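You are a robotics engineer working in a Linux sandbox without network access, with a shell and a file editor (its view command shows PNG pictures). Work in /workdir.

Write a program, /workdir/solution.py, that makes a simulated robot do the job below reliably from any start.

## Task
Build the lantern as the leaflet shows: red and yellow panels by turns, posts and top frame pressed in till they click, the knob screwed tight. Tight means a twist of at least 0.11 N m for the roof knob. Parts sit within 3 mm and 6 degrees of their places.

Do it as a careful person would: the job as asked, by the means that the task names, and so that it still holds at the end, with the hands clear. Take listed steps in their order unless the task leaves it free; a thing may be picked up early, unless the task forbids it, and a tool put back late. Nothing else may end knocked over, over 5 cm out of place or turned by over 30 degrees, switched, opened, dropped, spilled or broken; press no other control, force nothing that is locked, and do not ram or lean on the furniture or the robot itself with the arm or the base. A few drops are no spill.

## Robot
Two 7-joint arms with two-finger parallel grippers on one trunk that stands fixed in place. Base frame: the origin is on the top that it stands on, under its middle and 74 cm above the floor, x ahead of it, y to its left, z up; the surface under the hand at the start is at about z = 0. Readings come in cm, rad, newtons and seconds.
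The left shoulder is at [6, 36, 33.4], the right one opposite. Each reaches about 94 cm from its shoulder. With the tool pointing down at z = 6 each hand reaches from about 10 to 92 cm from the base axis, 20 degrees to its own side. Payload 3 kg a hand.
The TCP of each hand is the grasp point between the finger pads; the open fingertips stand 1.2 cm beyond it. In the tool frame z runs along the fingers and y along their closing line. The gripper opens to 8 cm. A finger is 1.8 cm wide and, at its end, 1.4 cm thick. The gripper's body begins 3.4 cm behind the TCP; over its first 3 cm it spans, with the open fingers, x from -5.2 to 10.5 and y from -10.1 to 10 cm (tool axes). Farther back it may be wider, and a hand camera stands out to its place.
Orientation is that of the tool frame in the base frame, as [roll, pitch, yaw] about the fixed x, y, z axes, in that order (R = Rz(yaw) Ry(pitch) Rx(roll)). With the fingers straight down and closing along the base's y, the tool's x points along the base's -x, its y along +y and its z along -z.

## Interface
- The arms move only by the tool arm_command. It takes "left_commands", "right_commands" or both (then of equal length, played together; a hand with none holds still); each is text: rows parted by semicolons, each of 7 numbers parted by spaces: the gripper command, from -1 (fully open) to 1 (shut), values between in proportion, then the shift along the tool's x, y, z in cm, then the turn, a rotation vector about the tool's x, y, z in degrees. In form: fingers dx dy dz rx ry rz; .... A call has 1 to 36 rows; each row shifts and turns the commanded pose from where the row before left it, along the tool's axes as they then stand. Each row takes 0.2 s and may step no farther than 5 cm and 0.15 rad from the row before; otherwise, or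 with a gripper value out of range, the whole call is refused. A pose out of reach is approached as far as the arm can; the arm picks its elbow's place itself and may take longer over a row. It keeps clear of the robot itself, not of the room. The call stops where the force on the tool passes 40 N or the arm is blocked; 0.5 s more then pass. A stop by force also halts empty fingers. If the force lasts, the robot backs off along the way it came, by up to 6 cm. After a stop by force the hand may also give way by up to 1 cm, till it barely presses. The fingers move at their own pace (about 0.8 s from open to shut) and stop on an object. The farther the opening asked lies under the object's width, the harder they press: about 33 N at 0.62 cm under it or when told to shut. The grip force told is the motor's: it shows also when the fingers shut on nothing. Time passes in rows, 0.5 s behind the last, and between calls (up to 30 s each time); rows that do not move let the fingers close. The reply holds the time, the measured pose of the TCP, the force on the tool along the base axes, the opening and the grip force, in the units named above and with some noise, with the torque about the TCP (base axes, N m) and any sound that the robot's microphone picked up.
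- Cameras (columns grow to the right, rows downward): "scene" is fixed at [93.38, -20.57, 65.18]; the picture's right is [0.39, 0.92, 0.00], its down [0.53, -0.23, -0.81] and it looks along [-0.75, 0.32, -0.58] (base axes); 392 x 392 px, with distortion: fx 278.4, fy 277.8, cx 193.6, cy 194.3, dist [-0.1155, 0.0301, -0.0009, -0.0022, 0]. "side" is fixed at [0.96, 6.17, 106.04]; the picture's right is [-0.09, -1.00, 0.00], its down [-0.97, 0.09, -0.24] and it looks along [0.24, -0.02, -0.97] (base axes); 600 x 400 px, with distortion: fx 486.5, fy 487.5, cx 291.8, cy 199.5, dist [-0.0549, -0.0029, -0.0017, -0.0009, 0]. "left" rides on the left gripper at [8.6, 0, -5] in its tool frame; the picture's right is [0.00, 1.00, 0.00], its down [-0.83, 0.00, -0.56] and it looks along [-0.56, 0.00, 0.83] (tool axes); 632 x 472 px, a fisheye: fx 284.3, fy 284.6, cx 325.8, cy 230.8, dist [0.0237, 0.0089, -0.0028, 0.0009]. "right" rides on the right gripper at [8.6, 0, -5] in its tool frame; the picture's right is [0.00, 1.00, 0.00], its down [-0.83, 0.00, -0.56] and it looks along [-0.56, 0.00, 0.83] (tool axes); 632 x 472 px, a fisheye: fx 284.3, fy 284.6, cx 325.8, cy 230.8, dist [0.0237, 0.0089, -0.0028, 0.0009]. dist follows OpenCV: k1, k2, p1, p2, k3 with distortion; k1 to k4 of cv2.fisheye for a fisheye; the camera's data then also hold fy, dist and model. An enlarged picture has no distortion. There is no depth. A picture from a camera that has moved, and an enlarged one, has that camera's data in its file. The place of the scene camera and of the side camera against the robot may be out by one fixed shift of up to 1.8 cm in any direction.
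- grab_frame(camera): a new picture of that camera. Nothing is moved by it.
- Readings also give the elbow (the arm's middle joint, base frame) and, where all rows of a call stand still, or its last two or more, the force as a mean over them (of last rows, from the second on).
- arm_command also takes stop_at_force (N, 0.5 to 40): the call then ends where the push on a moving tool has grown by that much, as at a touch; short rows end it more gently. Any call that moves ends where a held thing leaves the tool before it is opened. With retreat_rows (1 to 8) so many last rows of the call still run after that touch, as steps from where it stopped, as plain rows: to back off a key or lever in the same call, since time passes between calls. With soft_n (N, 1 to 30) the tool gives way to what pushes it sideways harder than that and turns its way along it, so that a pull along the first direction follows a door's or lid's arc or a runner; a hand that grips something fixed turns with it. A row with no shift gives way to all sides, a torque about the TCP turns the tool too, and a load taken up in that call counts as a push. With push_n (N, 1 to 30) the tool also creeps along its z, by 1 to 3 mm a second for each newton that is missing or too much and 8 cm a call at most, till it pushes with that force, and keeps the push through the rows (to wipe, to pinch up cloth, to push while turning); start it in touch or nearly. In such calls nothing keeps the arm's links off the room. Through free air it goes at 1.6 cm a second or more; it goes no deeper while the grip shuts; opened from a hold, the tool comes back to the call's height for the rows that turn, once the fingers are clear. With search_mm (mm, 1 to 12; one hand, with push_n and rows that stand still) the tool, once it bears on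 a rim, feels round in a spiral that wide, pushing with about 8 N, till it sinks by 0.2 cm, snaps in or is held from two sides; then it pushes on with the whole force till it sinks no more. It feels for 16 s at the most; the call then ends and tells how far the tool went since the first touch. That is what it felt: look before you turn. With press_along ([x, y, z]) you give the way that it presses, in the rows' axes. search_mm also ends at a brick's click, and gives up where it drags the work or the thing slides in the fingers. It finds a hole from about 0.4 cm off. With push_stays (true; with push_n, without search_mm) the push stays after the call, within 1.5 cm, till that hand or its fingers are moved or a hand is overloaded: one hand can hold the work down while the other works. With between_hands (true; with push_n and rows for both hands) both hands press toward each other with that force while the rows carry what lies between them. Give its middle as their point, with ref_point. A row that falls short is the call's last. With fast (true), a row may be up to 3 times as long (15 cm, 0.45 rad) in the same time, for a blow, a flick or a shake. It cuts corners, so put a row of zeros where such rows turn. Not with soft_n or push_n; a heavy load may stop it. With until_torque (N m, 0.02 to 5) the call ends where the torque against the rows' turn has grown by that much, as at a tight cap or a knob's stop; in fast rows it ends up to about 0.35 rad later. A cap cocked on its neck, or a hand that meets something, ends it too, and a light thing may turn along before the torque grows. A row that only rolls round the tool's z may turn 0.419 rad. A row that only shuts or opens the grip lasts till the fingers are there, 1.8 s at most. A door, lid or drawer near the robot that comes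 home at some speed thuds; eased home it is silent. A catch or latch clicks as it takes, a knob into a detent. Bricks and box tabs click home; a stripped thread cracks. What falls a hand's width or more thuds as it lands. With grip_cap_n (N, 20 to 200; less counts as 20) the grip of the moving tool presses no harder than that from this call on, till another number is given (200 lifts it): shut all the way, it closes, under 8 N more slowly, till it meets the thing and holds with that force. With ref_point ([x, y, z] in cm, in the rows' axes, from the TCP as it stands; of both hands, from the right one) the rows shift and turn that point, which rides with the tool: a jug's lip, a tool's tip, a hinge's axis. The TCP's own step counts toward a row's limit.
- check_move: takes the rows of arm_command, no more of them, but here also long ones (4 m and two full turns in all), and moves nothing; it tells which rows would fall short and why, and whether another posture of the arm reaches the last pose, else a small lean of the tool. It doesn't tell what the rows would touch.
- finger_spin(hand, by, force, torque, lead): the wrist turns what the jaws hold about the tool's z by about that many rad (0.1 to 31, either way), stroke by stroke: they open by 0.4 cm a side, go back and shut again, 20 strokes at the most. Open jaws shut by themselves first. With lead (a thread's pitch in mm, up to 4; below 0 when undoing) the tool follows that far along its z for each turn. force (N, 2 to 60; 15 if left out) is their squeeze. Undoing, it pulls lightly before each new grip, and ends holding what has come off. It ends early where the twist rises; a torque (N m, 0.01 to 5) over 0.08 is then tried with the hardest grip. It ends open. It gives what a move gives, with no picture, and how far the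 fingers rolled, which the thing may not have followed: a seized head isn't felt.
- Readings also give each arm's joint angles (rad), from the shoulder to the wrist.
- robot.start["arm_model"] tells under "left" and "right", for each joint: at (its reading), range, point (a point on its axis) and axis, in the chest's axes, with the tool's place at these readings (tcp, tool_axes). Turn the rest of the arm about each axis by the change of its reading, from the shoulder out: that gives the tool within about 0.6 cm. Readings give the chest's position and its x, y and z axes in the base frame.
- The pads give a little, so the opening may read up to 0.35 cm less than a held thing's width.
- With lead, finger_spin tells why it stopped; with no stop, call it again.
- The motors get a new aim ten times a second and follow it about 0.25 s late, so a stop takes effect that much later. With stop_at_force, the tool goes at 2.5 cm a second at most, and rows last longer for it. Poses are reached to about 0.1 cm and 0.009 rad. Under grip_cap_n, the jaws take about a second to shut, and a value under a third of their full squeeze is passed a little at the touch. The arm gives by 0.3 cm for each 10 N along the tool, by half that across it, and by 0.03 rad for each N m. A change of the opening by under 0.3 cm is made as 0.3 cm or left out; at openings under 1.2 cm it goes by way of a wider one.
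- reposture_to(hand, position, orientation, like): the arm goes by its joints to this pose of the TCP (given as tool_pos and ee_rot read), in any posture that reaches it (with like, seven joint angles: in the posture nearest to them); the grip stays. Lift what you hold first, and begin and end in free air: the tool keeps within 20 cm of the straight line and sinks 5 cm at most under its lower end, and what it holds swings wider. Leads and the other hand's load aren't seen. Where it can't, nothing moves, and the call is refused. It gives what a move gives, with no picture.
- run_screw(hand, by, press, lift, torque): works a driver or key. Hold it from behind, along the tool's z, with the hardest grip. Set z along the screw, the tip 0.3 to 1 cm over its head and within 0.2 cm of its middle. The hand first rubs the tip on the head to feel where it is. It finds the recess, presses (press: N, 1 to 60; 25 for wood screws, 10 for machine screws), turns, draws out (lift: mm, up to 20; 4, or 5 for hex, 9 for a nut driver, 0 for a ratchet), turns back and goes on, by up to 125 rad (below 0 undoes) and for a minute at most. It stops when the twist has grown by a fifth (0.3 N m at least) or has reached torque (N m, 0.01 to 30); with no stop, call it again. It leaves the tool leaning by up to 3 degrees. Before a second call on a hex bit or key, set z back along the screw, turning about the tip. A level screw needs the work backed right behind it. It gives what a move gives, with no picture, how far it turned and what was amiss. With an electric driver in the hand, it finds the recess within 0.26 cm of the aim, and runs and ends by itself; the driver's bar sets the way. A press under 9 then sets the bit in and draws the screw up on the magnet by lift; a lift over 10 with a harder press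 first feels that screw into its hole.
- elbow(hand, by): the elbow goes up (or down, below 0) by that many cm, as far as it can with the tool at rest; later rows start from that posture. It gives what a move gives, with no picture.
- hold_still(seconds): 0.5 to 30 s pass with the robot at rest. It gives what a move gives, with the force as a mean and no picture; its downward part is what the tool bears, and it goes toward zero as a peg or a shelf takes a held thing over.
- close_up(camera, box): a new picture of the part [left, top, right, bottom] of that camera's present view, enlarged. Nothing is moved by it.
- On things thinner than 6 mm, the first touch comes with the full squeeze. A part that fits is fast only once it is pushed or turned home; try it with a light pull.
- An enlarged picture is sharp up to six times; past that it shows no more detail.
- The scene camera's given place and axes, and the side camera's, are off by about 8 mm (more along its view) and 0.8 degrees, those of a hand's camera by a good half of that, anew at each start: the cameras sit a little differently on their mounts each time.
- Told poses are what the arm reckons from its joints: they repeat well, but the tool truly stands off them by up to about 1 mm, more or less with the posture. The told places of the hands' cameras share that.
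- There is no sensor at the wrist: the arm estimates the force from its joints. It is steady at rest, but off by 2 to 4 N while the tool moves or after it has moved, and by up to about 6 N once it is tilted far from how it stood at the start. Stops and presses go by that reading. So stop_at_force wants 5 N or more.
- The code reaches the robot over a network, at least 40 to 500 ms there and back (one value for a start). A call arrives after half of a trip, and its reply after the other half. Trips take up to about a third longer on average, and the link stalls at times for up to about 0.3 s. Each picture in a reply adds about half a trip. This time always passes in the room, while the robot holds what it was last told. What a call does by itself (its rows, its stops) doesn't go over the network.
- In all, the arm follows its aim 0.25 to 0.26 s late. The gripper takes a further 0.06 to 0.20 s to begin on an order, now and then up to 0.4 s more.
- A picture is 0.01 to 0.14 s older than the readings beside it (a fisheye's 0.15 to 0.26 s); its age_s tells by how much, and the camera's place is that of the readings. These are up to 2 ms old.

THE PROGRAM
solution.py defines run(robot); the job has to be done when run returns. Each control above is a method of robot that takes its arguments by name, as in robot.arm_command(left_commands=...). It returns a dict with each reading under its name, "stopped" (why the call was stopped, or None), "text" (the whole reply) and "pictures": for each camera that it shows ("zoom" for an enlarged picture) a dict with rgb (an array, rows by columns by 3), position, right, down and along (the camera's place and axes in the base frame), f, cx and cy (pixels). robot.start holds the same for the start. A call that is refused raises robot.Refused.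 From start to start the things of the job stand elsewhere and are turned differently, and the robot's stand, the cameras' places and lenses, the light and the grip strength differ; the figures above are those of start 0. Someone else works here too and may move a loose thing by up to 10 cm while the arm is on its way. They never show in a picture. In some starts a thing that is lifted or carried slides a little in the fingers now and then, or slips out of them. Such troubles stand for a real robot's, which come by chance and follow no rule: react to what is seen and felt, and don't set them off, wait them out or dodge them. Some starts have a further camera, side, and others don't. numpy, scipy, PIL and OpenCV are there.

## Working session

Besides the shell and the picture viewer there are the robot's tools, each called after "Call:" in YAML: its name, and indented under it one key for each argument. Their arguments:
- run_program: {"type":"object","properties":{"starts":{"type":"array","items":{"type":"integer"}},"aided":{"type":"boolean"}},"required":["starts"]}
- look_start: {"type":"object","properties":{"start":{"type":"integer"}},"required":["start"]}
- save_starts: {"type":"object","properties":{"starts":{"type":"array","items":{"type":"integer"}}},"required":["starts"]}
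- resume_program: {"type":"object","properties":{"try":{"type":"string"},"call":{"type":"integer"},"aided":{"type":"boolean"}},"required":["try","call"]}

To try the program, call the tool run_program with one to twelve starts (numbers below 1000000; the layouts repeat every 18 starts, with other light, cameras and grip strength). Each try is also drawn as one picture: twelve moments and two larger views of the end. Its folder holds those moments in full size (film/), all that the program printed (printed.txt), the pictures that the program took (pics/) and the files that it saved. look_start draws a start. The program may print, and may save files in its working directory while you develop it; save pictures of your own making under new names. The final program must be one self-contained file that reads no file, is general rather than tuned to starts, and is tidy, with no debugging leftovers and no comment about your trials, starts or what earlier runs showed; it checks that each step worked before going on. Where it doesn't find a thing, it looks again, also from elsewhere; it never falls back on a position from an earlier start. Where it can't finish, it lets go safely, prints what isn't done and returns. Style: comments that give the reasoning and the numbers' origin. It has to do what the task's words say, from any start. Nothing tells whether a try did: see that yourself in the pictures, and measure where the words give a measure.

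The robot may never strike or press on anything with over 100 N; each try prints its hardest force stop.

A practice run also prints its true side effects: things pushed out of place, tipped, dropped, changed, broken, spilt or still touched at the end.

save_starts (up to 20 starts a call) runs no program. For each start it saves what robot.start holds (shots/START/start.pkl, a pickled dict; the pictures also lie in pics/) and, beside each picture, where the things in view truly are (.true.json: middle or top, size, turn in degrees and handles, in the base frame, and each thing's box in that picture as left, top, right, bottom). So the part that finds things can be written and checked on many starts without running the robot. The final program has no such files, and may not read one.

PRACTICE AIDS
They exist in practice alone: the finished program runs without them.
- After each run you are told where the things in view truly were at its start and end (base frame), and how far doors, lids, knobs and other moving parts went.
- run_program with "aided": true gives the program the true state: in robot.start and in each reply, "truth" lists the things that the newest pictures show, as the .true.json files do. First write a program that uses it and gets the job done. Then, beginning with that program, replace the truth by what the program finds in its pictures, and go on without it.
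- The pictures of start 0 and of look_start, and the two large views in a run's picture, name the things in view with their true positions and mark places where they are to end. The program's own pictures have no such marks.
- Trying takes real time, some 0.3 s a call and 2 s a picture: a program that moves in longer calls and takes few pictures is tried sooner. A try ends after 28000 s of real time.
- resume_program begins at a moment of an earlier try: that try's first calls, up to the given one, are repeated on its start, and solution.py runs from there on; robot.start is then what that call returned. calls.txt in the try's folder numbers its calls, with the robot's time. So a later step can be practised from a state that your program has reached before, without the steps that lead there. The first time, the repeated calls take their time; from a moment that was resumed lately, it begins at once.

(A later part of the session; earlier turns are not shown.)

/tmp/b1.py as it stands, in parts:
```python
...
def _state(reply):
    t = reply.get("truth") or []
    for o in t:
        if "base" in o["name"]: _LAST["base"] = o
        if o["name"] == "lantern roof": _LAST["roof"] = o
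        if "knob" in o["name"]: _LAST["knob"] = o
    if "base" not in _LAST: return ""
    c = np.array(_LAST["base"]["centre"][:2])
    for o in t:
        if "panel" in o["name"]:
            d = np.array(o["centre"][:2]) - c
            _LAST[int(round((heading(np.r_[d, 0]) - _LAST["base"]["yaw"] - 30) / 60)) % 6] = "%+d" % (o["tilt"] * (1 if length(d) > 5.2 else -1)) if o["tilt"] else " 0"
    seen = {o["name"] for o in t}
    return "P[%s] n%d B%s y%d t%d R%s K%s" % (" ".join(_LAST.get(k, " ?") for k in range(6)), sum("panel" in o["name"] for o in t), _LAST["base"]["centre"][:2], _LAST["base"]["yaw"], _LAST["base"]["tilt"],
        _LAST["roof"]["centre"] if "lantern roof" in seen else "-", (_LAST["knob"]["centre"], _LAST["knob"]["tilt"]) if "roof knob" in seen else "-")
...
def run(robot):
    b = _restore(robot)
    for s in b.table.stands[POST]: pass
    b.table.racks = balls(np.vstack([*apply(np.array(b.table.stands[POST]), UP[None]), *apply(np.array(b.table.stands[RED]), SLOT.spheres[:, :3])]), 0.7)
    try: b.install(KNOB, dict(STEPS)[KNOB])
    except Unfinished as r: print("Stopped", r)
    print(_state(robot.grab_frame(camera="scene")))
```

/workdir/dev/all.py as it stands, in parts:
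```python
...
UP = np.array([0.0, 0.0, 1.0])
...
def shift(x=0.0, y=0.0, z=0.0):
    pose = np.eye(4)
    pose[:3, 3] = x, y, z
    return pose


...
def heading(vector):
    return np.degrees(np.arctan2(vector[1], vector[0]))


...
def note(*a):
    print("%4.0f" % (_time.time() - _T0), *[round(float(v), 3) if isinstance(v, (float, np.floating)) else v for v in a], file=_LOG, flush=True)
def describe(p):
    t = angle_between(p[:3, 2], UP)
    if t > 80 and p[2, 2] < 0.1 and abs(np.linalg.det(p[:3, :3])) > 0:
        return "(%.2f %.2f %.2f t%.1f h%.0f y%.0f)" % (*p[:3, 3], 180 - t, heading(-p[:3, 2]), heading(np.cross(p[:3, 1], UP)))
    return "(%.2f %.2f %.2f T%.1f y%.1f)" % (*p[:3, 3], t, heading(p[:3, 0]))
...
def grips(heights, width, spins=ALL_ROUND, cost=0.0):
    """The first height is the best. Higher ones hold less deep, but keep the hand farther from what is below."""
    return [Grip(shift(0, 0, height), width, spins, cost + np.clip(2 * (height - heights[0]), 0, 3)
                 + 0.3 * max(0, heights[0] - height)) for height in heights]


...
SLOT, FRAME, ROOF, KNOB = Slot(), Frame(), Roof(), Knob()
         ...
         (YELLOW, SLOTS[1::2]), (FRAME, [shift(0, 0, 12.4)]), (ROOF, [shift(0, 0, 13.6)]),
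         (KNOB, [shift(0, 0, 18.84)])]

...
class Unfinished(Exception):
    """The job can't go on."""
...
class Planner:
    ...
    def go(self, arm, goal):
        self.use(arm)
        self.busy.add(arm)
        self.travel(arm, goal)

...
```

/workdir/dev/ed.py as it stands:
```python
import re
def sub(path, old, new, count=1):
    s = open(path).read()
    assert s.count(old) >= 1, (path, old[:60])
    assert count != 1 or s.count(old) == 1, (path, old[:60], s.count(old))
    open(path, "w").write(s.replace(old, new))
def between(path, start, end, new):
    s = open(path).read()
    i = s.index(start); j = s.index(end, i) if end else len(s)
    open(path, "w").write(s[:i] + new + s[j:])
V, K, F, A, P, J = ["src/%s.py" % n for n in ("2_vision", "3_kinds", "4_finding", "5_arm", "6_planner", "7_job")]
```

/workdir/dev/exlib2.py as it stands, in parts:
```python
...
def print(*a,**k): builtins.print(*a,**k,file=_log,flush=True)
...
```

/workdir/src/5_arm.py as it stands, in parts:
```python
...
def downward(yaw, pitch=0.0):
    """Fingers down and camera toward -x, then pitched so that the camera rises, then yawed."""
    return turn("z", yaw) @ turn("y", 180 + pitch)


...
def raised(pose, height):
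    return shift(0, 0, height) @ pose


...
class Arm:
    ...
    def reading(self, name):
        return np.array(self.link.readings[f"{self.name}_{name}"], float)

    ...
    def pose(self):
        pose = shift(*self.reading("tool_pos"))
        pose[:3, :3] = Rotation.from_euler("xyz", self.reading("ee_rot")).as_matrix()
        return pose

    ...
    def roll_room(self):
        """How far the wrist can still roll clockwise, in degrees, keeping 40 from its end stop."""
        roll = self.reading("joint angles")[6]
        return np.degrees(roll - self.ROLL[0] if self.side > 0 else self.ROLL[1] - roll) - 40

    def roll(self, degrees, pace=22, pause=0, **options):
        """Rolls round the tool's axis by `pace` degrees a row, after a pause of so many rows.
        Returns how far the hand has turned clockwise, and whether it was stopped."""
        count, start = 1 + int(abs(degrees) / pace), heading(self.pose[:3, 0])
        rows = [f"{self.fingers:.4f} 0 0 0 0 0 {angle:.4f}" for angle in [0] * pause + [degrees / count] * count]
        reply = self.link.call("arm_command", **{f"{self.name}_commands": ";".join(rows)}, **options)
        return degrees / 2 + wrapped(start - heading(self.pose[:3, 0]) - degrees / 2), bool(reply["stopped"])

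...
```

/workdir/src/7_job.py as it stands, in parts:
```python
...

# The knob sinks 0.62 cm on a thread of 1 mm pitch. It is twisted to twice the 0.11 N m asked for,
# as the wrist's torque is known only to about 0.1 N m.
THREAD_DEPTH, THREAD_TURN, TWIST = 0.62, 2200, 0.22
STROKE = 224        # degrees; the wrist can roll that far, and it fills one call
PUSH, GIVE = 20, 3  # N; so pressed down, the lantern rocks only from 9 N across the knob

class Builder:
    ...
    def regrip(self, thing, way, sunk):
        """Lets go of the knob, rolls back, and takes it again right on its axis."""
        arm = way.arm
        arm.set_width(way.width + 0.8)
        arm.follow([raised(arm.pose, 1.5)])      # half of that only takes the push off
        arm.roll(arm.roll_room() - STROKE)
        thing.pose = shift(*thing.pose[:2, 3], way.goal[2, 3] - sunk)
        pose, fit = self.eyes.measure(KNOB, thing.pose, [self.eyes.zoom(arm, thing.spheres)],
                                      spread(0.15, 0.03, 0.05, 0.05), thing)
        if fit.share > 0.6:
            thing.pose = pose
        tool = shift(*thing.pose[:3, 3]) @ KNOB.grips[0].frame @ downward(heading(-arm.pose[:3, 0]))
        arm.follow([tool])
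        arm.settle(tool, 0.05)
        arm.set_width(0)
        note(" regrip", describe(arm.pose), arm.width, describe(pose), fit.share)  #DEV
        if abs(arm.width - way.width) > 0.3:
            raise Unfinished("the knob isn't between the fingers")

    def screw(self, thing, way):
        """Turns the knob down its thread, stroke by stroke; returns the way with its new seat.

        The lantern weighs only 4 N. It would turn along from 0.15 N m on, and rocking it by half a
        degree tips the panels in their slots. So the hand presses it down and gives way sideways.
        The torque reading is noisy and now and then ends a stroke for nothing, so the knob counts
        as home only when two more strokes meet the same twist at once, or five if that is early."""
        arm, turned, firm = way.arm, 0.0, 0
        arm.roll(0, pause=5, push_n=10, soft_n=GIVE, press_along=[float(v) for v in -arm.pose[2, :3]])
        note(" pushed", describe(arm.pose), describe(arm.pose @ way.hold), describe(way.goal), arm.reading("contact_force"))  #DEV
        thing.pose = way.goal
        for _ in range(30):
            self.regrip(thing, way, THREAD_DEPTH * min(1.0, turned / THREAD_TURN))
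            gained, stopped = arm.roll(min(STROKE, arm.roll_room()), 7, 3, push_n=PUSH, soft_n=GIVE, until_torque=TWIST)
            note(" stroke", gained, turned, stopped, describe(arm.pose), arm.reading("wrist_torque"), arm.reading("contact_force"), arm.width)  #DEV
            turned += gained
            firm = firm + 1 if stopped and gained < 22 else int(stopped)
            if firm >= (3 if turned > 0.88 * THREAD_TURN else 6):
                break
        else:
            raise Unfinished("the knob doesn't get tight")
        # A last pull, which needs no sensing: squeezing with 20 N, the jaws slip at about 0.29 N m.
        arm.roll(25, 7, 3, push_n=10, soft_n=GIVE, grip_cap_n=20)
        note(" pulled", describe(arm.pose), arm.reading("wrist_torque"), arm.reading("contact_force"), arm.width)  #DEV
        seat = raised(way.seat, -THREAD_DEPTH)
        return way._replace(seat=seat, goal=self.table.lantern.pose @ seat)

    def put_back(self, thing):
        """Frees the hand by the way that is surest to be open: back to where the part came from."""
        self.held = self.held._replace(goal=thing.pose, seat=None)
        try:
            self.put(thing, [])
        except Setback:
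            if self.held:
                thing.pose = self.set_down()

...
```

Call:
resume_program:
  try: "039_start117"
  call: 895
  aided: true

```text
start 117: the program ran to its end; ended at 1644 s after 159 calls; force stops 0; side effects: none; picture: runs/045_start117/film.png
truly, at the start (base frame, cm): lantern base middle [27.5, 5.7, 1.2], turned -88.0 degrees; candle holder middle [9.4, 20.1, 1.4], turned -74.0 degrees; battery candle middle [12.9, -0.9, 3.5], turned -32.0 degrees; fish panel middle [19.4, 40.5, 6.1], turned -90.0 degrees; blossom panel middle [28.1, 40.5, 6.1], turned -90.0 degrees; fish panel middle [23.6, 40.5, 6.1], turned -90.0 degrees; blossom panel middle [32.3, 40.5, 6.1], turned -90.0 degrees; fish panel middle [36.5, 40.5, 6.1], turned -90.0 degrees; blossom panel middle [40.4, 40.5, 6.1], turned -90.0 degrees; lantern roof middle [31.5, -17.2, 2.9], turned -90.0 degrees; lantern post middle [17.5, -31.5, 6.7], turned -90.0 degrees; lantern post middle [21.7, -31.5, 6.7], turned -90.0 degrees; lantern post middle [25.9, -31.5, 6.7], turned -90.0 degrees; lantern post middle [30.1, -31.5, 6.7], turned -90.0 degrees; lantern post middle [34.3, -31.5, 6.7], turned -90.0 degrees; lantern post middle [38.5, -31.5, 6.7], turned -90.0 degrees
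truly, at the end (base frame, cm): lantern base middle [27.3, 5.5, 1.2], turned -85.0 degrees; blossom panel middle [24.3, 9.8, 6.7], turned -144.0 degrees; fish panel middle [29.5, 10.2, 6.7], turned -25.0 degrees; blossom panel middle [25.1, 0.8, 6.7], turned -25.0 degrees; fish panel middle [30.2, 1.2, 6.7], turned 34.0 degrees; blossom panel middle [32.5, 6.0, 6.7], turned -85.0 degrees; lantern roof middle [27.3, 5.4, 15.9], turned 101.0 degrees; lantern post middle [26.7, 11.5, 7.3], turned -129.0 degrees; lantern post middle [22.4, 2.0, 7.3], turned 171.0 degrees; lantern post middle [32.2, 9.0, 7.3], turned 81.0 degrees; lantern post middle [32.7, 3.0, 7.3], turned 171.0 degrees; lantern post middle [27.8, -0.5, 7.3], turned -53.0 degrees; top frame middle [27.3, 5.5, 15.8], turned -145.0 degrees; roof knob middle [27.3, 5.5, 20.1], turned -58.0 degrees; lantern leaflet middle [54.8, 6.2, 13.3], turned -88.0 degrees; panel tray middle [30.0, 30.8, 1.1], turned -90.0 degrees
P[ 0  0  0  0  ?  0] n6 B[27.3, 5.5] y-85 t0 R[27.3, 5.4, 15.9] K([27.3, 5.5, 20.1], 0)
```

```bash
cd /workdir; d=$(ls -d runs/* | tail -1); cat > dev/bs.sh <<'EOF'
d=${1:-$(ls -d /workdir/runs/* | tail -1)}
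grep -v "fit#\|truth\|settle" $d/log.txt | awk '/ @ /{last=$0; p=$0; sub(/.*P\[/,"",p); sub(/\].*/,"",p); if(p!=q){print; last=""}; q=p; next} /stroke|pulled|pushed|touch|regrip/{if(last!="" && $2!="regrip")print last; last=""} {print}' | cut -c1-190 | sed -n '/gripped knob/,$p'
EOF
bash dev/bs.sh
```

```text
  34 gripped knob 2.48 [ 0.049 -0.    -0.039]
  40 travel left (27.46 5.58 22.79 t0.2 h-92 y2) [ 0.03   0.037  0.172 -0.005 -0.     0.003] None via z23
  44       lean [('blos', 0), ('fish', 0), ('blos', 0), ('fish', 0), ('blos', 0)] [([27.4, 5.7, 1.2], -88.0)]
  46       @ arm_ 1400.7 [27.51, 5.61, 21.1] F [-1.8, -0.1, 1.7] w2.48 P[ 0  0  0  0  ?  0] n6 B[27.4, 5.7] y-88 t0 R[27.5, 5.6, 15.9] K([27.5, 5.6, 21.6], 0)
  55    ! 931 arm_command ['stopped in row 1 (left hand): the force on the tool changed by as much as was asked; the commanded pose now li']
  55       @ arm_ 1406.8 [27.5, 5.67, 20.22] F [-1.6, 2.5, 1.5] w2.48 P[ 0  0  0  0  ?  0] n6 B[27.4, 5.7] y-88 t0 R[27.5, 5.6, 15.9] K([27.4, 5.7, 20.7], 0)
  55  touch -0.067 [0. 0.] [-0.069  0.07 ] [-1.6  2.5  1.5]
  58       @ arm_ 1408.7 [27.51, 5.67, 20.22] F [-2.3, 1.1, 9.0] w2.48 P[ 0  0  0  0  ?  0] n6 B[27.4, 5.7] y-88 t0 R[27.5, 5.6, 15.9] K([27.4, 5.7, 20.7], 0)
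  58  pushed (27.51 5.67 20.22 t0.2 h-151 y1) (27.45 5.61 18.79 T0.2 y-118.6) (27.51 5.54 18.86 T0.2 y-118.3) [-2.3  1.1  9. ]
  66  regrip (27.39 5.65 20.26 t0.3 h138 y15) 2.52 (27.42 5.59 18.84 T0.0 y0.0) 0.797
  98       @ arm_ 1424.0 [27.48, 5.64, 20.08] F [0.1, -2.6, 19.6] w2.54 P[ 0  0  0  0  ?  0] n6 B[27.4, 5.7] y-88 t0 R[27.5, 5.6, 15.9] K([27.4, 5.7, 20.7], 0)
  98  stroke 223.292 0.0 False (27.48 5.64 20.08 t0.8 h82 y152) [-0.17 -0.08  0.1 ] [ 0.1 -2.6 19.6] 2.54
 110  regrip (27.34 5.63 20.21 t0.4 h133 y1) 2.52 (27.36 5.55 18.78 T0.0 y0.0) 0.789
 148       @ arm_ 1441.7 [27.45, 5.62, 20.01] F [-2.6, 0.4, 18.8] w2.52 P[ 0  0  0  0  ?  0] n6 B[27.4, 5.6] y-88 t0 R[27.5, 5.6, 15.9] K([27.4, 5.6, 20.6], 0)
 148  stroke 211.088 223.292 False (27.45 5.62 20.01 t0.9 h-158 y150) [-0.43 -0.16  0.08] [-2.6  0.4 18.8] 2.52
 160  regrip (27.38 5.64 20.15 t0.1 h38 y-0) 2.52 (27.36 5.57 18.73 T0.0 y0.0) 0.754
 179       @ arm_ 1459.8 [27.42, 5.63, 19.95] F [-2.3, 1.9, 20.1] w2.52 P[ 0  0  0  0  ?  0] n6 B[27.4, 5.6] y-88 t0 R[27.5, 5.5, 15.9] K([27.4, 5.6, 20.6], 0)
 179  stroke 208.843 434.381 False (27.42 5.63 19.95 t0.4 h115 y151) [-0.12 -0.08  0.01] [-2.3  1.9 20.1] 2.52
 190  regrip (27.40 5.63 20.09 t0.2 h62 y1) 2.52 (27.38 5.54 18.67 T0.0 y0.0) 0.869
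 211       @ arm_ 1477.9 [27.41, 5.6, 19.8] F [-1.9, 1.6, 19.2] w2.46 P[ 0  0  0  0  ?  0] n6 B[27.4, 5.6] y-88 t0 R[27.5, 5.5, 15.9] K([27.4, 5.6, 20.5], 0)
 211  stroke 210.114 643.224 False (27.41 5.60 19.80 t0.3 h158 y151) [-0.07 -0.12 -0.05] [-1.9  1.6 19.2] 2.46
 221  regrip (27.29 5.60 20.02 t0.1 h39 y-0) 2.48 (27.33 5.54 18.61 T0.0 y0.0) 0.782
 263       @ arm_ 1496.4 [27.49, 5.54, 19.85] F [1.0, -0.6, 19.1] w2.48 P[ 0  0  0  0  ?  0] n6 B[27.4, 5.6] y-88 t0 R[27.4, 5.5, 15.9] K([27.4, 5.6, 20.4], 0)
 263  stroke 209.77 853.338 False (27.49 5.54 19.85 t0.4 h60 y150) [-0.17  0.32  0.03] [ 1.  -0.6 19.1] 2.48
 276  regrip (27.35 5.57 19.97 t0.3 h43 y1) 2.48 (27.34 5.52 18.55 T0.0 y0.0) 0.772
 317       @ arm_ 1513.2 [27.42, 5.54, 19.83] F [1.4, 0.9, 19.0] w2.48 P[ 0  0  0  0  ?  0] n6 B[27.4, 5.6] y-88 t0 R[27.4, 5.5, 15.9] K([27.4, 5.6, 20.4], 0)
 317  stroke 210.515 1063.108 False (27.42 5.54 19.83 t0.4 h103 y151) [-0.38  0.16  0.02] [ 1.4  0.9 19. ] 2.48
 331  regrip (27.25 5.55 19.91 t0.2 h-168 y1) 2.48 (27.30 5.50 18.49 T0.0 y0.0) 0.787
 363       @ arm_ 1533.9 [27.46, 5.52, 19.73] F [-0.2, 0.9, 20.4] w2.48 P[ 0  0  0  0  ?  0] n6 B[27.4, 5.5] y-88 t0 R[27.4, 5.5, 15.9] K([27.4, 5.6, 20.3], 0)
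 363  stroke 210.802 1273.624 False (27.46 5.52 19.73 t0.4 h107 y150) [-0.21 -0.04  0.04] [-0.2  0.9 20.4] 2.48
 380  regrip (27.26 5.51 19.87 t0.2 h29 y1) 2.48 (27.27 5.47 18.43 T0.0 y0.0) 0.746
 435       @ arm_ 1556.9 [27.46, 5.48, 19.68] F [-0.5, 0.0, 20.4] w2.48 P[ 0  0  0  0  ?  0] n6 B[27.4, 5.5] y-88 t0 R[27.4, 5.4, 15.9] K([27.4, 5.5, 20.3], 0)
 435  stroke 210.458 1484.425 False (27.46 5.48 19.68 t1.5 h136 y150) [-0.23  0.06  0.03] [-0.5  0.  20.4] 2.48
 451  regrip (27.34 5.50 19.85 t0.2 h7 y-1) 2.46 (27.31 5.44 18.38 T0.0 y0.0) 0.719
 476       @ arm_ 1575.5 [27.33, 5.52, 19.68] F [-0.3, 0.6, 17.9] w2.48 P[ 0  0  0  0  ?  0] n6 B[27.4, 5.5] y-88 t0 R[27.4, 5.4, 15.9] K([27.4, 5.5, 20.2], 0)
 476  stroke 209.072 1694.883 False (27.33 5.52 19.68 t0.4 h6 y150) [-0.16  0.03 -0.02] [-0.3  0.6 17.9] 2.48
 489  regrip (27.21 5.47 19.78 t0.1 h-37 y1) 2.46 (27.26 5.44 18.31 T0.0 y0.0) 0.698
 530       @ arm_ 1592.4 [27.44, 5.44, 19.6] F [-1.8, -1.3, 21.7] w2.48 P[ 0  0  0  0  ?  0] n6 B[27.3, 5.5] y-88 t0 R[27.4, 5.4, 15.9] K([27.3, 5.5, 20.2], 0)
 530  stroke 210.744 1903.956 False (27.44 5.44 19.60 t0.3 h60 y150) [-0.24 -0.11  0.03] [-1.8 -1.3 21.7] 2.48
 540       @ arm_ 1606.2 [27.25, 5.45, 19.66] F [-1.0, 3.6, 1.2] w2.48 P[ 0  0  0  0  ? +1] n6 B[27.3, 5.5] y-88 t0 R[27.3, 5.4, 16.0] K([27.3, 5.4, 20.2], 0)
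 540  regrip (27.25 5.45 19.66 t0.3 h174 y1) 2.48 (27.23 5.40 18.26 T0.0 y0.0) 0.684
 552    ! 1028 arm_command ['stopped in row 15 (left hand): the torque grew by the amount asked; the commanded pose is now the measured one']
 552       @ arm_ 1611.4 [27.26, 5.6, 19.57] F [-2.0, 2.2, 1.3] w2.48 P[ 0  0  0  0  ?  0] n6 B[27.3, 5.5] y-87 t0 R[27.3, 5.4, 15.9] K([27.3, 5.5, 20.1], 0)
 552  stroke 75.412 2114.7 True (27.26 5.60 19.57 t0.7 h162 y-74) [-0.15 -0.09 -0.14] [-2.   2.2  1.3] 2.48
 558  regrip (27.21 5.50 19.70 t0.1 h-30 y9) 2.5 (27.20 5.44 18.24 T0.0 y0.0) 0.625
 560    ! 1038 arm_command ['stopped in row 6 (left hand): the torque grew by the amount asked; the commanded pose is now the measured one']
 560       @ arm_ 1623.8 [27.18, 5.57, 19.66] F [-3.4, 1.1, 1.0] w2.50 P[ 0  0  0  0  ?  0] n6 B[27.3, 5.5] y-87 t0 R[27.3, 5.5, 15.9] K([27.3, 5.5, 20.1], 0)
 560  stroke 8.537 2190.112 True (27.18 5.57 19.66 t0.0 h90 y0) [ 0.02 -0.14  0.04] [-3.4  1.1  1. ] 2.5
 564       @ arm_ 1629.5 [27.17, 5.39, 19.76] F [-2.3, -0.7, 2.0] w3.38 P[ 0  0 +2  0  ?  0] n5 B[27.3, 5.5] y-87 t0 R[27.3, 5.5, 15.9] K([27.3, 5.5, 20.1], 0)
 564       @ arm_ 1630.7 [27.16, 5.49, 19.66] F [-1.6, -0.6, 2.1] w3.38 P[ 0  0  0  0  ?  0] n6 B[27.3, 5.5] y-87 t0 R[27.3, 5.5, 15.9] K([27.3, 5.5, 20.1], 0)
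 565       @ arm_ 1631.8 [27.2, 5.4, 19.74] F [-3.8, 1.5, 2.2] w3.38 P[ 0  0 +2  0  ?  0] n5 B[27.3, 5.5] y-87 t0 R[27.3, 5.5, 15.9] K([27.3, 5.5, 20.1], 0)
 565       @ arm_ 1633.1 [27.16, 5.43, 19.62] F [-0.6, 0.0, 1.0] w3.38 P[ 0  0  0  0  ?  0] n6 B[27.3, 5.5] y-87 t0 R[27.3, 5.5, 15.9] K([27.3, 5.5, 20.1], 0)
 566  regrip (27.13 5.51 19.61 t0.1 h104 y14) 2.52 (27.16 5.45 18.24 T0.0 y0.0) 0.619
 570    ! 1049 arm_command ['stopped in row 7 (left hand): the torque grew by the amount asked; the commanded pose is now the measured one']
 570       @ arm_ 1636.3 [27.05, 5.57, 19.47] F [-4.0, 0.3, 1.4] w2.46 P[ 0  0  0  0  ?  0] n6 B[27.3, 5.5] y-84 t0 R[27.3, 5.5, 15.9] K([27.3, 5.5, 20.1], 0)
 570  stroke 12.662 2198.649 True (27.05 5.57 19.47 t0.2 h-167 y2) [-0.19 -0.09 -0.12] [-4.   0.3  1.4] 2.46
 576       @ arm_ 1638.9 [27.11, 5.61, 19.46] F [-0.9, 1.0, 8.4] w2.56 P[ 0  0  0  0  ?  0] n6 B[27.3, 5.5] y-85 t0 R[27.3, 5.4, 15.9] K([27.3, 5.5, 20.1], 0)
 576  pulled (27.11 5.61 19.46 t0.5 h147 y-23) [-0.26 -0.13  0.18] [-0.9  1.   8.4] 2.56
```

```bash
cd /workdir; cat > /tmp/e.py <<'EOF'
exec(open("dev/ed.py").read())
between(J, "    def screw(self, thing, way):", "    def put_back(self, thing):", '''    def screw(self, thing, way):
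        """Turns the knob down its thread, stroke by stroke; returns the way with its new seat.

        The lantern weighs only 4 N. It would turn along from 0.15 N m on, and rocking it by half a
        degree tips the panels in their slots. So the hand presses it down and gives way sideways.
        The torque reading is noisy and now and then ends a stroke for nothing, so the knob counts
        as home only when three more strokes meet the same twist at once, or six if that is early."""
        arm, turned, firm = way.arm, 0.0, 0
        arm.roll(0, pause=5, push_n=10, soft_n=GIVE, press_along=[float(v) for v in -arm.pose[2, :3]])
        note(" pushed", describe(arm.pose), describe(arm.pose @ way.hold), describe(way.goal), arm.reading("contact_force"))  #DEV
        thing.pose = way.goal
        for stroke in range(45):
            if not stroke or arm.roll_room() < 30:
                self.regrip(thing, way, THREAD_DEPTH * min(1.0, turned / THREAD_TURN))
            # The hand overshoots a stop and springs back with a jolt, so it comes to the seat slowly.
            left = THREAD_TURN - 120 - turned
            degrees, pace = (min(left, STROKE), 7) if left > 10 else (64, 2)
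            gained, stopped = arm.roll(min(degrees, arm.roll_room()), pace, 3, push_n=PUSH, soft_n=GIVE, until_torque=TWIST)
            note(" stroke", gained, turned, stopped, describe(arm.pose), arm.reading("wrist_torque"), arm.reading("contact_force"), arm.width)  #DEV
            turned += gained
            firm = firm + 1 if stopped and gained < 12 else int(stopped)
            if firm > (3 if turned > THREAD_TURN - 80 else 6):
                break
        else:
            raise Unfinished("the knob doesn't get tight")
        # A last pull, which needs no sensing: squeezing with 22 N, the jaws slip at about 0.29 N m.
        arm.roll(15, 2, 3, push_n=15, soft_n=GIVE, grip_cap_n=22)
        note(" pulled", describe(arm.pose), arm.reading("wrist_torque"), arm.reading("contact_force"), arm.width)  #DEV
        seat = raised(way.seat, -THREAD_DEPTH)
        return way._replace(seat=seat, goal=self.table.lantern.pose @ seat)

''')
sub(J, "tool = shift(*thing.pose[:3, 3]) @ KNOB.grips[0].frame @ downward(heading(-arm.pose[:3, 0]))",
 "# The jaws creep down as they push; from this height their tips stay clear of the roof.\n        tool = shift(*thing.pose[:3, 3] + 1.8 * UP) @ downward(heading(-arm.pose[:3, 0]))")
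sub(J, "PUSH, GIVE = 20, 3 ", "PUSH, GIVE = 20, 4 ")
sub(J, "THREAD_DEPTH, THREAD_TURN, TWIST = 0.62, 2200, 0.22", "THREAD_DEPTH, THREAD_TURN, TWIST = 0.61, 2200, 0.22")
sub(J, "sinks 0.62 cm", "sinks 0.61 cm")
sub(K, "shift(0, 0, 18.84)", "shift(0, 0, 18.81)")
sub("dev/bench.txt", 'if "panel" in o["name"]:', 'if "panel" in o["name"] and "tray" not in o["name"]:')
sub("dev/bench.txt", '''    print(_state(robot.grab_frame(camera="scene")))''', '''    _state(robot.grab_frame(camera="scene"))
    for arm in b.arms:
        b.planner.go(arm, shift(*b.table.lantern.pose[:2, 3] + (-3, 24 * arm.side), 24) @ downward(90 * arm.side - 20 * arm.side, -20) )
        print(_state(robot.grab_frame(camera=arm.name)))''')
EOF
python3 /tmp/e.py; cp dev/bench.txt /tmp/b1.py; python3 dev/build.py resume 039_start117 895 /tmp/b1.py
```

```text
2617 lines
```

Call:
resume_program:
  try: "039_start117"
  call: 895
  aided: true

```text
start 117: the program crashed; ended at 1645 s after 167 calls; force stops 0; side effects: none; picture: runs/046_start117/film.png
truly, at the start (base frame, cm): lantern base middle [27.5, 5.7, 1.2], turned -88.0 degrees; candle holder middle [9.4, 20.1, 1.4], turned -74.0 degrees; battery candle middle [12.9, -0.9, 3.5], turned -32.0 degrees; fish panel middle [19.4, 40.5, 6.1], turned -90.0 degrees; blossom panel middle [28.1, 40.5, 6.1], turned -90.0 degrees; fish panel middle [23.6, 40.5, 6.1], turned -90.0 degrees; blossom panel middle [32.3, 40.5, 6.1], turned -90.0 degrees; fish panel middle [36.5, 40.5, 6.1], turned -90.0 degrees; blossom panel middle [40.4, 40.5, 6.1], turned -90.0 degrees; lantern roof middle [31.5, -17.2, 2.9], turned -90.0 degrees; lantern post middle [17.5, -31.5, 6.7], turned -90.0 degrees; lantern post middle [21.7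, -31.5, 6.7], turned -90.0 degrees; lantern post middle [25.9, -31.5, 6.7], turned -90.0 degrees; lantern post middle [30.1, -31.5, 6.7], turned -90.0 degrees; lantern post middle [34.3, -31.5, 6.7], turned -90.0 degrees; lantern post middle [38.5, -31.5, 6.7], turned -90.0 degrees
truly, at the end (base frame, cm): lantern base middle [27.3, 5.5, 1.2], turned -86.0 degrees; blossom panel middle [24.4, 9.9, 6.7], turned -145.0 degrees; fish panel middle [29.6, 10.2, 6.7], turned -26.0 degrees; blossom panel middle [25.1, 0.8, 6.7], turned -26.0 degrees; fish panel middle [30.2, 1.2, 6.7], turned 33.0 degrees; blossom panel middle [32.5, 5.9, 6.7], turned -86.0 degrees; lantern roof middle [27.3, 5.4, 15.9], turned 100.0 degrees; lantern post middle [26.8, 11.5, 7.3], turned -130.0 degrees; lantern post middle [22.3, 2.1, 7.3], turned 170.0 degrees; lantern post middle [32.2, 8.9, 7.3], turned 80.0 degrees; lantern post middle [32.7, 2.9, 7.3], turned 170.0 degrees; lantern post middle [27.7, -0.5, 7.3], turned -54.0 degrees; top frame middle [27.3, 5.5, 15.8], turned -146.0 degrees; roof knob middle [27.3, 5.5, 20.1], turned 128.0 degrees; lantern leaflet middle [54.8, 6.2, 13.3], turned -88.0 degrees
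Traceback (most recent call last):
  File "solution.py", line 2616, in run
    b.planner.go(arm, shift(*b.table.lantern.pose[:2, 3] + (-3, 24 * arm.side), 24) @ downward(90 * arm.side - 20 * arm.side, -20) )
    ~~~~~~~~~~~~^^^^^^^^^^^^^^^^^^^^^^^^^^^^^^^^^^^^^^^^^^^^^^^^^^^^^^^^^^^^^^^^^^^^^^^^^^^^^^^^^^^^^^^^^^^^^^^^^^^^^^^^^^^^^^^^^^^^
  File "solution.py", line 1549, in go
    self.travel(arm, goal)
    ~~~~~~~~~~~^^^^^^^^^^^
  File "solution.py", line 1542, in travel
    raise Setback(f"the {arm.name} arm didn't get through")
<run_path>.Setback: the left arm didn't get through
```

```bash
cd /workdir; bash dev/bs.sh
```

```text
  24 gripped knob 2.52 [-0.03   0.     0.075]
  27 travel left (27.38 5.57 22.88 t0.2 h-92 y2) [-0.06   0.114  0.236 -0.005 -0.003 -0.   ] None via z23
  30       lean [('blos', 0), ('fish', 0), ('blos', 0), ('fish', 0), ('blos', 0)] [([27.4, 5.7, 1.2], -88.0)]
  31       @ arm_ 1400.2 [27.4, 5.55, 21.11] F [-0.1, -1.4, 1.8] w2.52 P[ 0  0  0  0  ?  0] n6 B[27.4, 5.7] y-88 t0 R[27.5, 5.6, 15.9] K([27.4, 5.5, 21.6], 1)
  35    ! 936 arm_command ['stopped in row 1 (left hand): the force on the tool changed by as much as was asked; the commanded pose now li']
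  35       @ arm_ 1406.5 [27.43, 5.68, 20.28] F [-2.9, 1.8, 2.6] w2.52 P[ 0  0  0  0  ?  0] n6 B[27.4, 5.7] y-88 t0 R[27.5, 5.6, 15.9] K([27.4, 5.7, 20.7], 0)
  35  touch -0.057 [0. 0.] [-0.027  0.087] [-2.9  1.8  2.6]
  36       @ arm_ 1408.4 [27.43, 5.68, 20.28] F [-2.8, 0.6, 9.5] w2.52 P[ 0  0  0  0  ?  0] n6 B[27.4, 5.7] y-88 t0 R[27.5, 5.6, 15.9] K([27.4, 5.7, 20.7], 0)
  36  pushed (27.43 5.68 20.28 t0.4 h-143 y2) (27.50 5.65 18.79 T0.4 y46.7) (27.51 5.56 18.85 T0.2 y46.7) [-2.8  0.6  9.5]
  41  regrip (27.36 5.64 20.62 t0.1 h28 y16) 2.48 (27.40 5.59 18.83 T0.0 y0.0) 0.742
  53       @ arm_ 1423.1 [27.45, 5.65, 20.39] F [-2.0, 0.1, 20.7] w2.46 P[ 0  0  0  0  ?  0] n6 B[27.4, 5.6] y-88 t0 R[27.5, 5.6, 15.9] K([27.4, 5.7, 20.7], 0)
  53  stroke 221.688 0.0 False (27.45 5.65 20.39 t0.4 h112 y155) [-0.4  -0.05 -0.1 ] [-2.   0.1 20.7] 2.46
  62  regrip (27.34 5.66 20.56 t0.4 h16 y3) 2.46 (27.39 5.57 18.77 T0.0 y0.0) 0.81
  74       @ arm_ 1443.7 [27.49, 5.62, 20.37] F [0.3, -1.6, 16.9] w2.46 P[ 0  0  0  0  ?  0] n6 B[27.4, 5.6] y-88 t0 R[27.5, 5.6, 15.9] K([27.4, 5.6, 20.6], 0)
  74  stroke 209.312 221.688 False (27.49 5.62 20.37 t0.7 h97 y153) [-0.32 -0.15  0.09] [ 0.3 -1.6 16.9] 2.46
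  83  regrip (27.35 5.63 20.55 t0.4 h-141 y3) 2.44 (27.36 5.56 18.72 T0.0 y0.0) 0.81
 110       @ arm_ 1464.4 [27.46, 5.59, 20.46] F [-2.0, 2.4, 21.4] w2.44 P[ 0  0  0  0  ?  0] n6 B[27.4, 5.6] y-88 t0 R[27.5, 5.5, 15.9] K([27.4, 5.6, 20.6], 0)
 110  stroke 210.458 431.0 False (27.46 5.59 20.46 t0.1 h62 y152) [-0.09  0.17  0.08] [-2.   2.4 21.4] 2.44
 118  regrip (27.36 5.61 20.50 t0.3 h-136 y2) 2.44 (27.34 5.54 18.66 T0.0 y0.0) 0.815
 142       @ arm_ 1480.9 [27.45, 5.58, 20.41] F [-0.7, -2.5, 19.4] w2.44 P[ 0  0  0  0  ?  0] n6 B[27.4, 5.6] y-88 t0 R[27.5, 5.5, 15.9] K([27.4, 5.6, 20.5], 0)
 142  stroke 209.312 641.458 False (27.45 5.58 20.41 t0.6 h162 y152) [-0.17  0.08  0.11] [-0.7 -2.5 19.4] 2.44
 151  regrip (27.41 5.56 20.38 t0.2 h62 y1) 2.46 (27.38 5.51 18.60 T0.0 y0.0) 0.723
 176       @ arm_ 1497.9 [27.38, 5.59, 20.19] F [-0.5, 2.5, 20.7] w2.46 P[ 0  0  0  0  ?  0] n6 B[27.4, 5.6] y-88 t0 R[27.5, 5.5, 15.9] K([27.4, 5.6, 20.4], 0)
 176  stroke 207.88 850.77 False (27.38 5.59 20.19 t0.4 h166 y154) [-0.21  0.19 -0.06] [-0.5  2.5 20.7] 2.46
 184  regrip (27.39 5.57 20.34 t0.1 h41 y3) 2.46 (27.36 5.49 18.54 T0.0 y0.0) 0.794
 195       @ arm_ 1518.0 [27.39, 5.57, 20.15] F [-1.6, 1.6, 20.0] w2.46 P[ 0  0  0  0  ?  0] n6 B[27.4, 5.6] y-88 t0 R[27.5, 5.5, 15.9] K([27.4, 5.5, 20.4], 0)
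 195  stroke 209.599 1058.65 False (27.39 5.57 20.15 t0.4 h-145 y153) [-0.28 -0.02  0.02] [-1.6  1.6 20. ] 2.46
 202  regrip (27.32 5.51 20.28 t0.3 h132 y2) 2.46 (27.35 5.45 18.49 T0.0 y0.0) 0.723
 218       @ arm_ 1535.2 [27.46, 5.51, 20.11] F [-1.2, -0.7, 18.3] w2.46 P[ 0  0  0  0  ?  0] n6 B[27.4, 5.5] y-88 t0 R[27.5, 5.4, 15.9] K([27.4, 5.5, 20.3], 0)
 218  stroke 208.796 1268.248 False (27.46 5.51 20.11 t0.8 h139 y153) [-0.42  0.09 -0.12] [-1.2 -0.7 18.3] 2.46
 226  regrip (27.35 5.52 20.22 t0.4 h109 y2) 2.46 (27.35 5.47 18.43 T0.0 y0.0) 0.73
 247       @ arm_ 1555.6 [27.41, 5.47, 20.16] F [-0.2, -2.2, 16.6] w2.46 P[ 0  0  0  0  ?  0] n6 B[27.4, 5.5] y-88 t0 R[27.4, 5.4, 15.9] K([27.4, 5.5, 20.3], 0)
 247  stroke 208.567 1477.045 False (27.41 5.47 20.16 t0.7 h-167 y153) [ 0.   -0.05  0.  ] [-0.2 -2.2 16.6] 2.46
 258  regrip (27.34 5.48 20.19 t0.2 h43 y2) 2.44 (27.31 5.42 18.37 T0.0 y0.0) 0.708
 273       @ arm_ 1574.8 [27.44, 5.45, 20.14] F [-2.4, 0.7, 21.6] w2.44 P[ 0  0  0  0  ?  0] n6 B[27.4, 5.5] y-88 t0 R[27.4, 5.4, 15.9] K([27.4, 5.5, 20.2], 0)
 273  stroke 209.14 1685.612 False (27.44 5.45 20.14 t0.1 h63 y153) [-0.18 -0.19 -0.02] [-2.4  0.7 21.6] 2.44
 281  regrip (27.23 5.45 20.04 t0.2 h-167 y2) 2.46 (27.27 5.38 18.31 T0.0 y0.0) 0.708
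 300       @ arm_ 1594.1 [27.5, 5.47, 19.86] F [-1.7, -1.0, 20.3] w2.46 P[ 0  0  0  0  ?  0] n6 B[27.4, 5.4] y-88 t0 R[27.4, 5.3, 15.9] K([27.4, 5.4, 20.2], 0)
 300  stroke 185.133 1894.752 False (27.50 5.47 19.86 t1.0 h123 y177) [-0.4  -0.04 -0.08] [-1.7 -1.  20.3] 2.46
 310    ! 1028 arm_command ['stopped in row 13 (left hand): the torque grew by the amount asked; the commanded pose is now the measured one']
 310       @ arm_ 1599.0 [27.5, 5.43, 19.79] F [-2.5, -0.3, 2.0] w2.48 P[ 0  0  0  0  ?  0] n6 B[27.4, 5.4] y-88 t0 R[27.4, 5.4, 15.9] K([27.4, 5.4, 20.2], 0)
 310  stroke 18.678 2079.886 True (27.50 5.43 19.79 t0.5 h131 y158) [-0.1  -0.02  0.06] [-2.5 -0.3  2. ] 2.48
 318  regrip (27.30 5.41 20.08 t0.3 h-15 y3) 2.46 (27.24 5.37 18.26 T0.0 y0.0) 0.688
 338    ! 1039 arm_command ['stopped in row 36 (left hand): the torque grew by the amount asked; the commanded pose is now the measured one']
 338       @ arm_ 1621.9 [27.32, 5.54, 20.05] F [-0.6, 2.3, 1.5] w2.46 P[ 0  0  0  0  ?  0] n6 B[27.4, 5.5] y-87 t0 R[27.4, 5.4, 15.9] K([27.4, 5.5, 20.1], 0)
 338  stroke 59.598 2098.564 True (27.32 5.54 20.05 t0.2 h115 y-57) [-0.23  0.16  0.14] [-0.6  2.3  1.5] 2.46
 344    ! 1040 arm_command ['stopped in row 11 (left hand): the torque grew by the amount asked; the commanded pose is now the measured one']
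 344       @ arm_ 1625.1 [27.29, 5.57, 20.05] F [-3.8, 2.8, 2.5] w2.44 P[ 0  0  0  0  ?  0] n6 B[27.3, 5.5] y-87 t0 R[27.3, 5.4, 15.9] K([27.3, 5.5, 20.1], 0)
 344  stroke 11.001 2158.162 True (27.29 5.57 20.05 t0.4 h115 y-68) [ 0.09 -0.13 -0.05] [-3.8  2.8  2.5] 2.44
 347    ! 1041 arm_command ['stopped in row 5 (left hand): the torque grew by the amount asked; the commanded pose is now the measured one']
 347       @ arm_ 1626.8 [27.27, 5.59, 20.05] F [-1.4, 0.6, -0.5] w2.44 P[ 0  0  0  0  ?  0] n6 B[27.3, 5.5] y-87 t0 R[27.3, 5.4, 15.9] K([27.3, 5.5, 20.1], 0)
 347  stroke 0.344 2169.163 True (27.27 5.59 20.05 t0.7 h114 y-68) [-0.16  0.1  -0.02] [-1.4  0.6 -0.5] 2.44
 350    ! 1042 arm_command ['stopped in row 5 (left hand): the torque grew by the amount asked; the commanded pose is now the measured one']
 350       @ arm_ 1628.5 [27.24, 5.6, 20.05] F [-4.7, 2.2, 1.5] w2.44 P[ 0  0  0  0  ?  0] n6 B[27.3, 5.5] y-86 t0 R[27.3, 5.4, 15.9] K([27.3, 5.5, 20.1], 0)
 350  stroke 0.0 2169.507 True (27.24 5.60 20.05 t0.9 h113 y-68) [-0.18 -0.09 -0.07] [-4.7  2.2  1.5] 2.44
 354       @ arm_ 1631.5 [27.28, 5.44, 20.05] F [-3.1, -1.9, 13.6] w2.52 P[ 0  0  0  0  ?  0] n6 B[27.3, 5.5] y-86 t0 R[27.3, 5.4, 15.9] K([27.3, 5.5, 20.1], 0)
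 354  pulled (27.28 5.44 20.05 t1.1 h102 y-83) [-0.26  0.17  0.23] [-3.1 -1.9 13.6] 2.52
 361 REPOSTURE left hand would fall short: row 7, 8 (row 7: joint 2, 4 at its end (1 is at the shoulder); short by 3.0 cm and 0.0 rad; no clear posture reaches the last pose from here; it do
 362 UNTWIST left (42.03 5.60 39.98 t0.2 h-139 y-49) [ 0.679 -0.274  0.021  2.192  0.002  1.222 -0.162]
 365 travel left (24.50 29.64 24.00 t20.0 h-110 y70) [-17.527  24.037 -15.98    0.071  -0.414   2.057] out of reach via z24
```

```bash
cd /workdir && wc -l src/* && ls runs | tail -5 && cat dev/build.py
```

```text
    37 src/0_dev.txt
   121 src/1_geometry.py
   257 src/2_vision.py
   303 src/3_kinds.py
   322 src/4_finding.py
   290 src/5_arm.py
   533 src/6_planner.py
   683 src/7_job.py
  2546 total
042_start117
043_start117
044_start117
045_start117
046_start117
import glob,sys,pickle,re
# build.py [final | resume RUN CALL | extra.py]
a=sys.argv[1:]; dev=a[:1]!=['final']
parts=[open(f).read() for f in sorted(glob.glob('/workdir/src/*.py'))]
if dev: parts.insert(1,open('/workdir/src/0_dev.txt').read())
s='\n'.join(p.strip('\n')+'\n\n' for p in parts).rstrip('\n')+'\n'
if not dev: s=''.join(l for l in s.splitlines(True) if '#DEV' not in l)
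if a[:1]==['resume']:
    d=glob.glob('/workdir/runs/'+a[1]+'*')[0]; cp=pickle.load(open(f'{d}/cp{int(a[2]):04d}.pkl','rb'))
    pic=pickle.load(open('/workdir/shots/0/start.pkl','rb'))
    s+='''
_CP = %r
def _restore(robot):
    K = {k.name: k for k in (TRAY, LEAFLET, BASE, HOLDER, CANDLE, POST, RED, YELLOW, FRAME, ROOF, KNOB)}
    start = dict(_CP["readings"]); start.update(robot.start); start["pictures"] = {h: robot.grab_frame(camera=h)["pictures"][h] for h in ("left", "right")}
    class R:
        def __getattr__(s, n): return start if n == "start" else getattr(robot, n)
    b = Builder(R()); t = b.table; b.link.count = _CP["count"] + 2; b.link.pictures = 2
    K["lantern"] = Lantern(tuple((K[n], np.array(p)) for n, p in _CP["parts"]))
    for n, p, known, sd in _CP["things"]:
        t.things.append(Thing(K[n], np.array(p), known)); t.things[-1].set_down = sd
    t.lantern = t.of(K["lantern"])[0]; t.stands = {K[n]: list(np.array(v)) for n, v in _CP["stands"].items()}; t.stands[YELLOW] = t.stands[RED]
    b.planner.busy = set()
    for arm, (m, c, f, busy) in zip(b.arms, _CP["arms"]):
        arm.mount, arm.table, arm.fingers = np.array(m), np.array(c), f
        if busy: b.planner.busy.add(arm)
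    return b
def run(robot):
    b = _restore(robot); left = %d
    try:
        for kind, seats in STEPS:
            for _ in range(b.missing().count(kind.name)):
                if left: b.install(kind, seats); left -= 1
    except Unfinished as r: print("Stopped", r)
    b.finish()
'''%(cp,int(a[3]) if len(a)>3 and a[3].isdigit() else 99)
if a and a[-1].endswith('.py'): s+=open(a[-1]).read()
open('/workdir/solution.py','w').write(s); compile(s,'solution.py','exec'); print(len(s.splitlines()),'lines')
```

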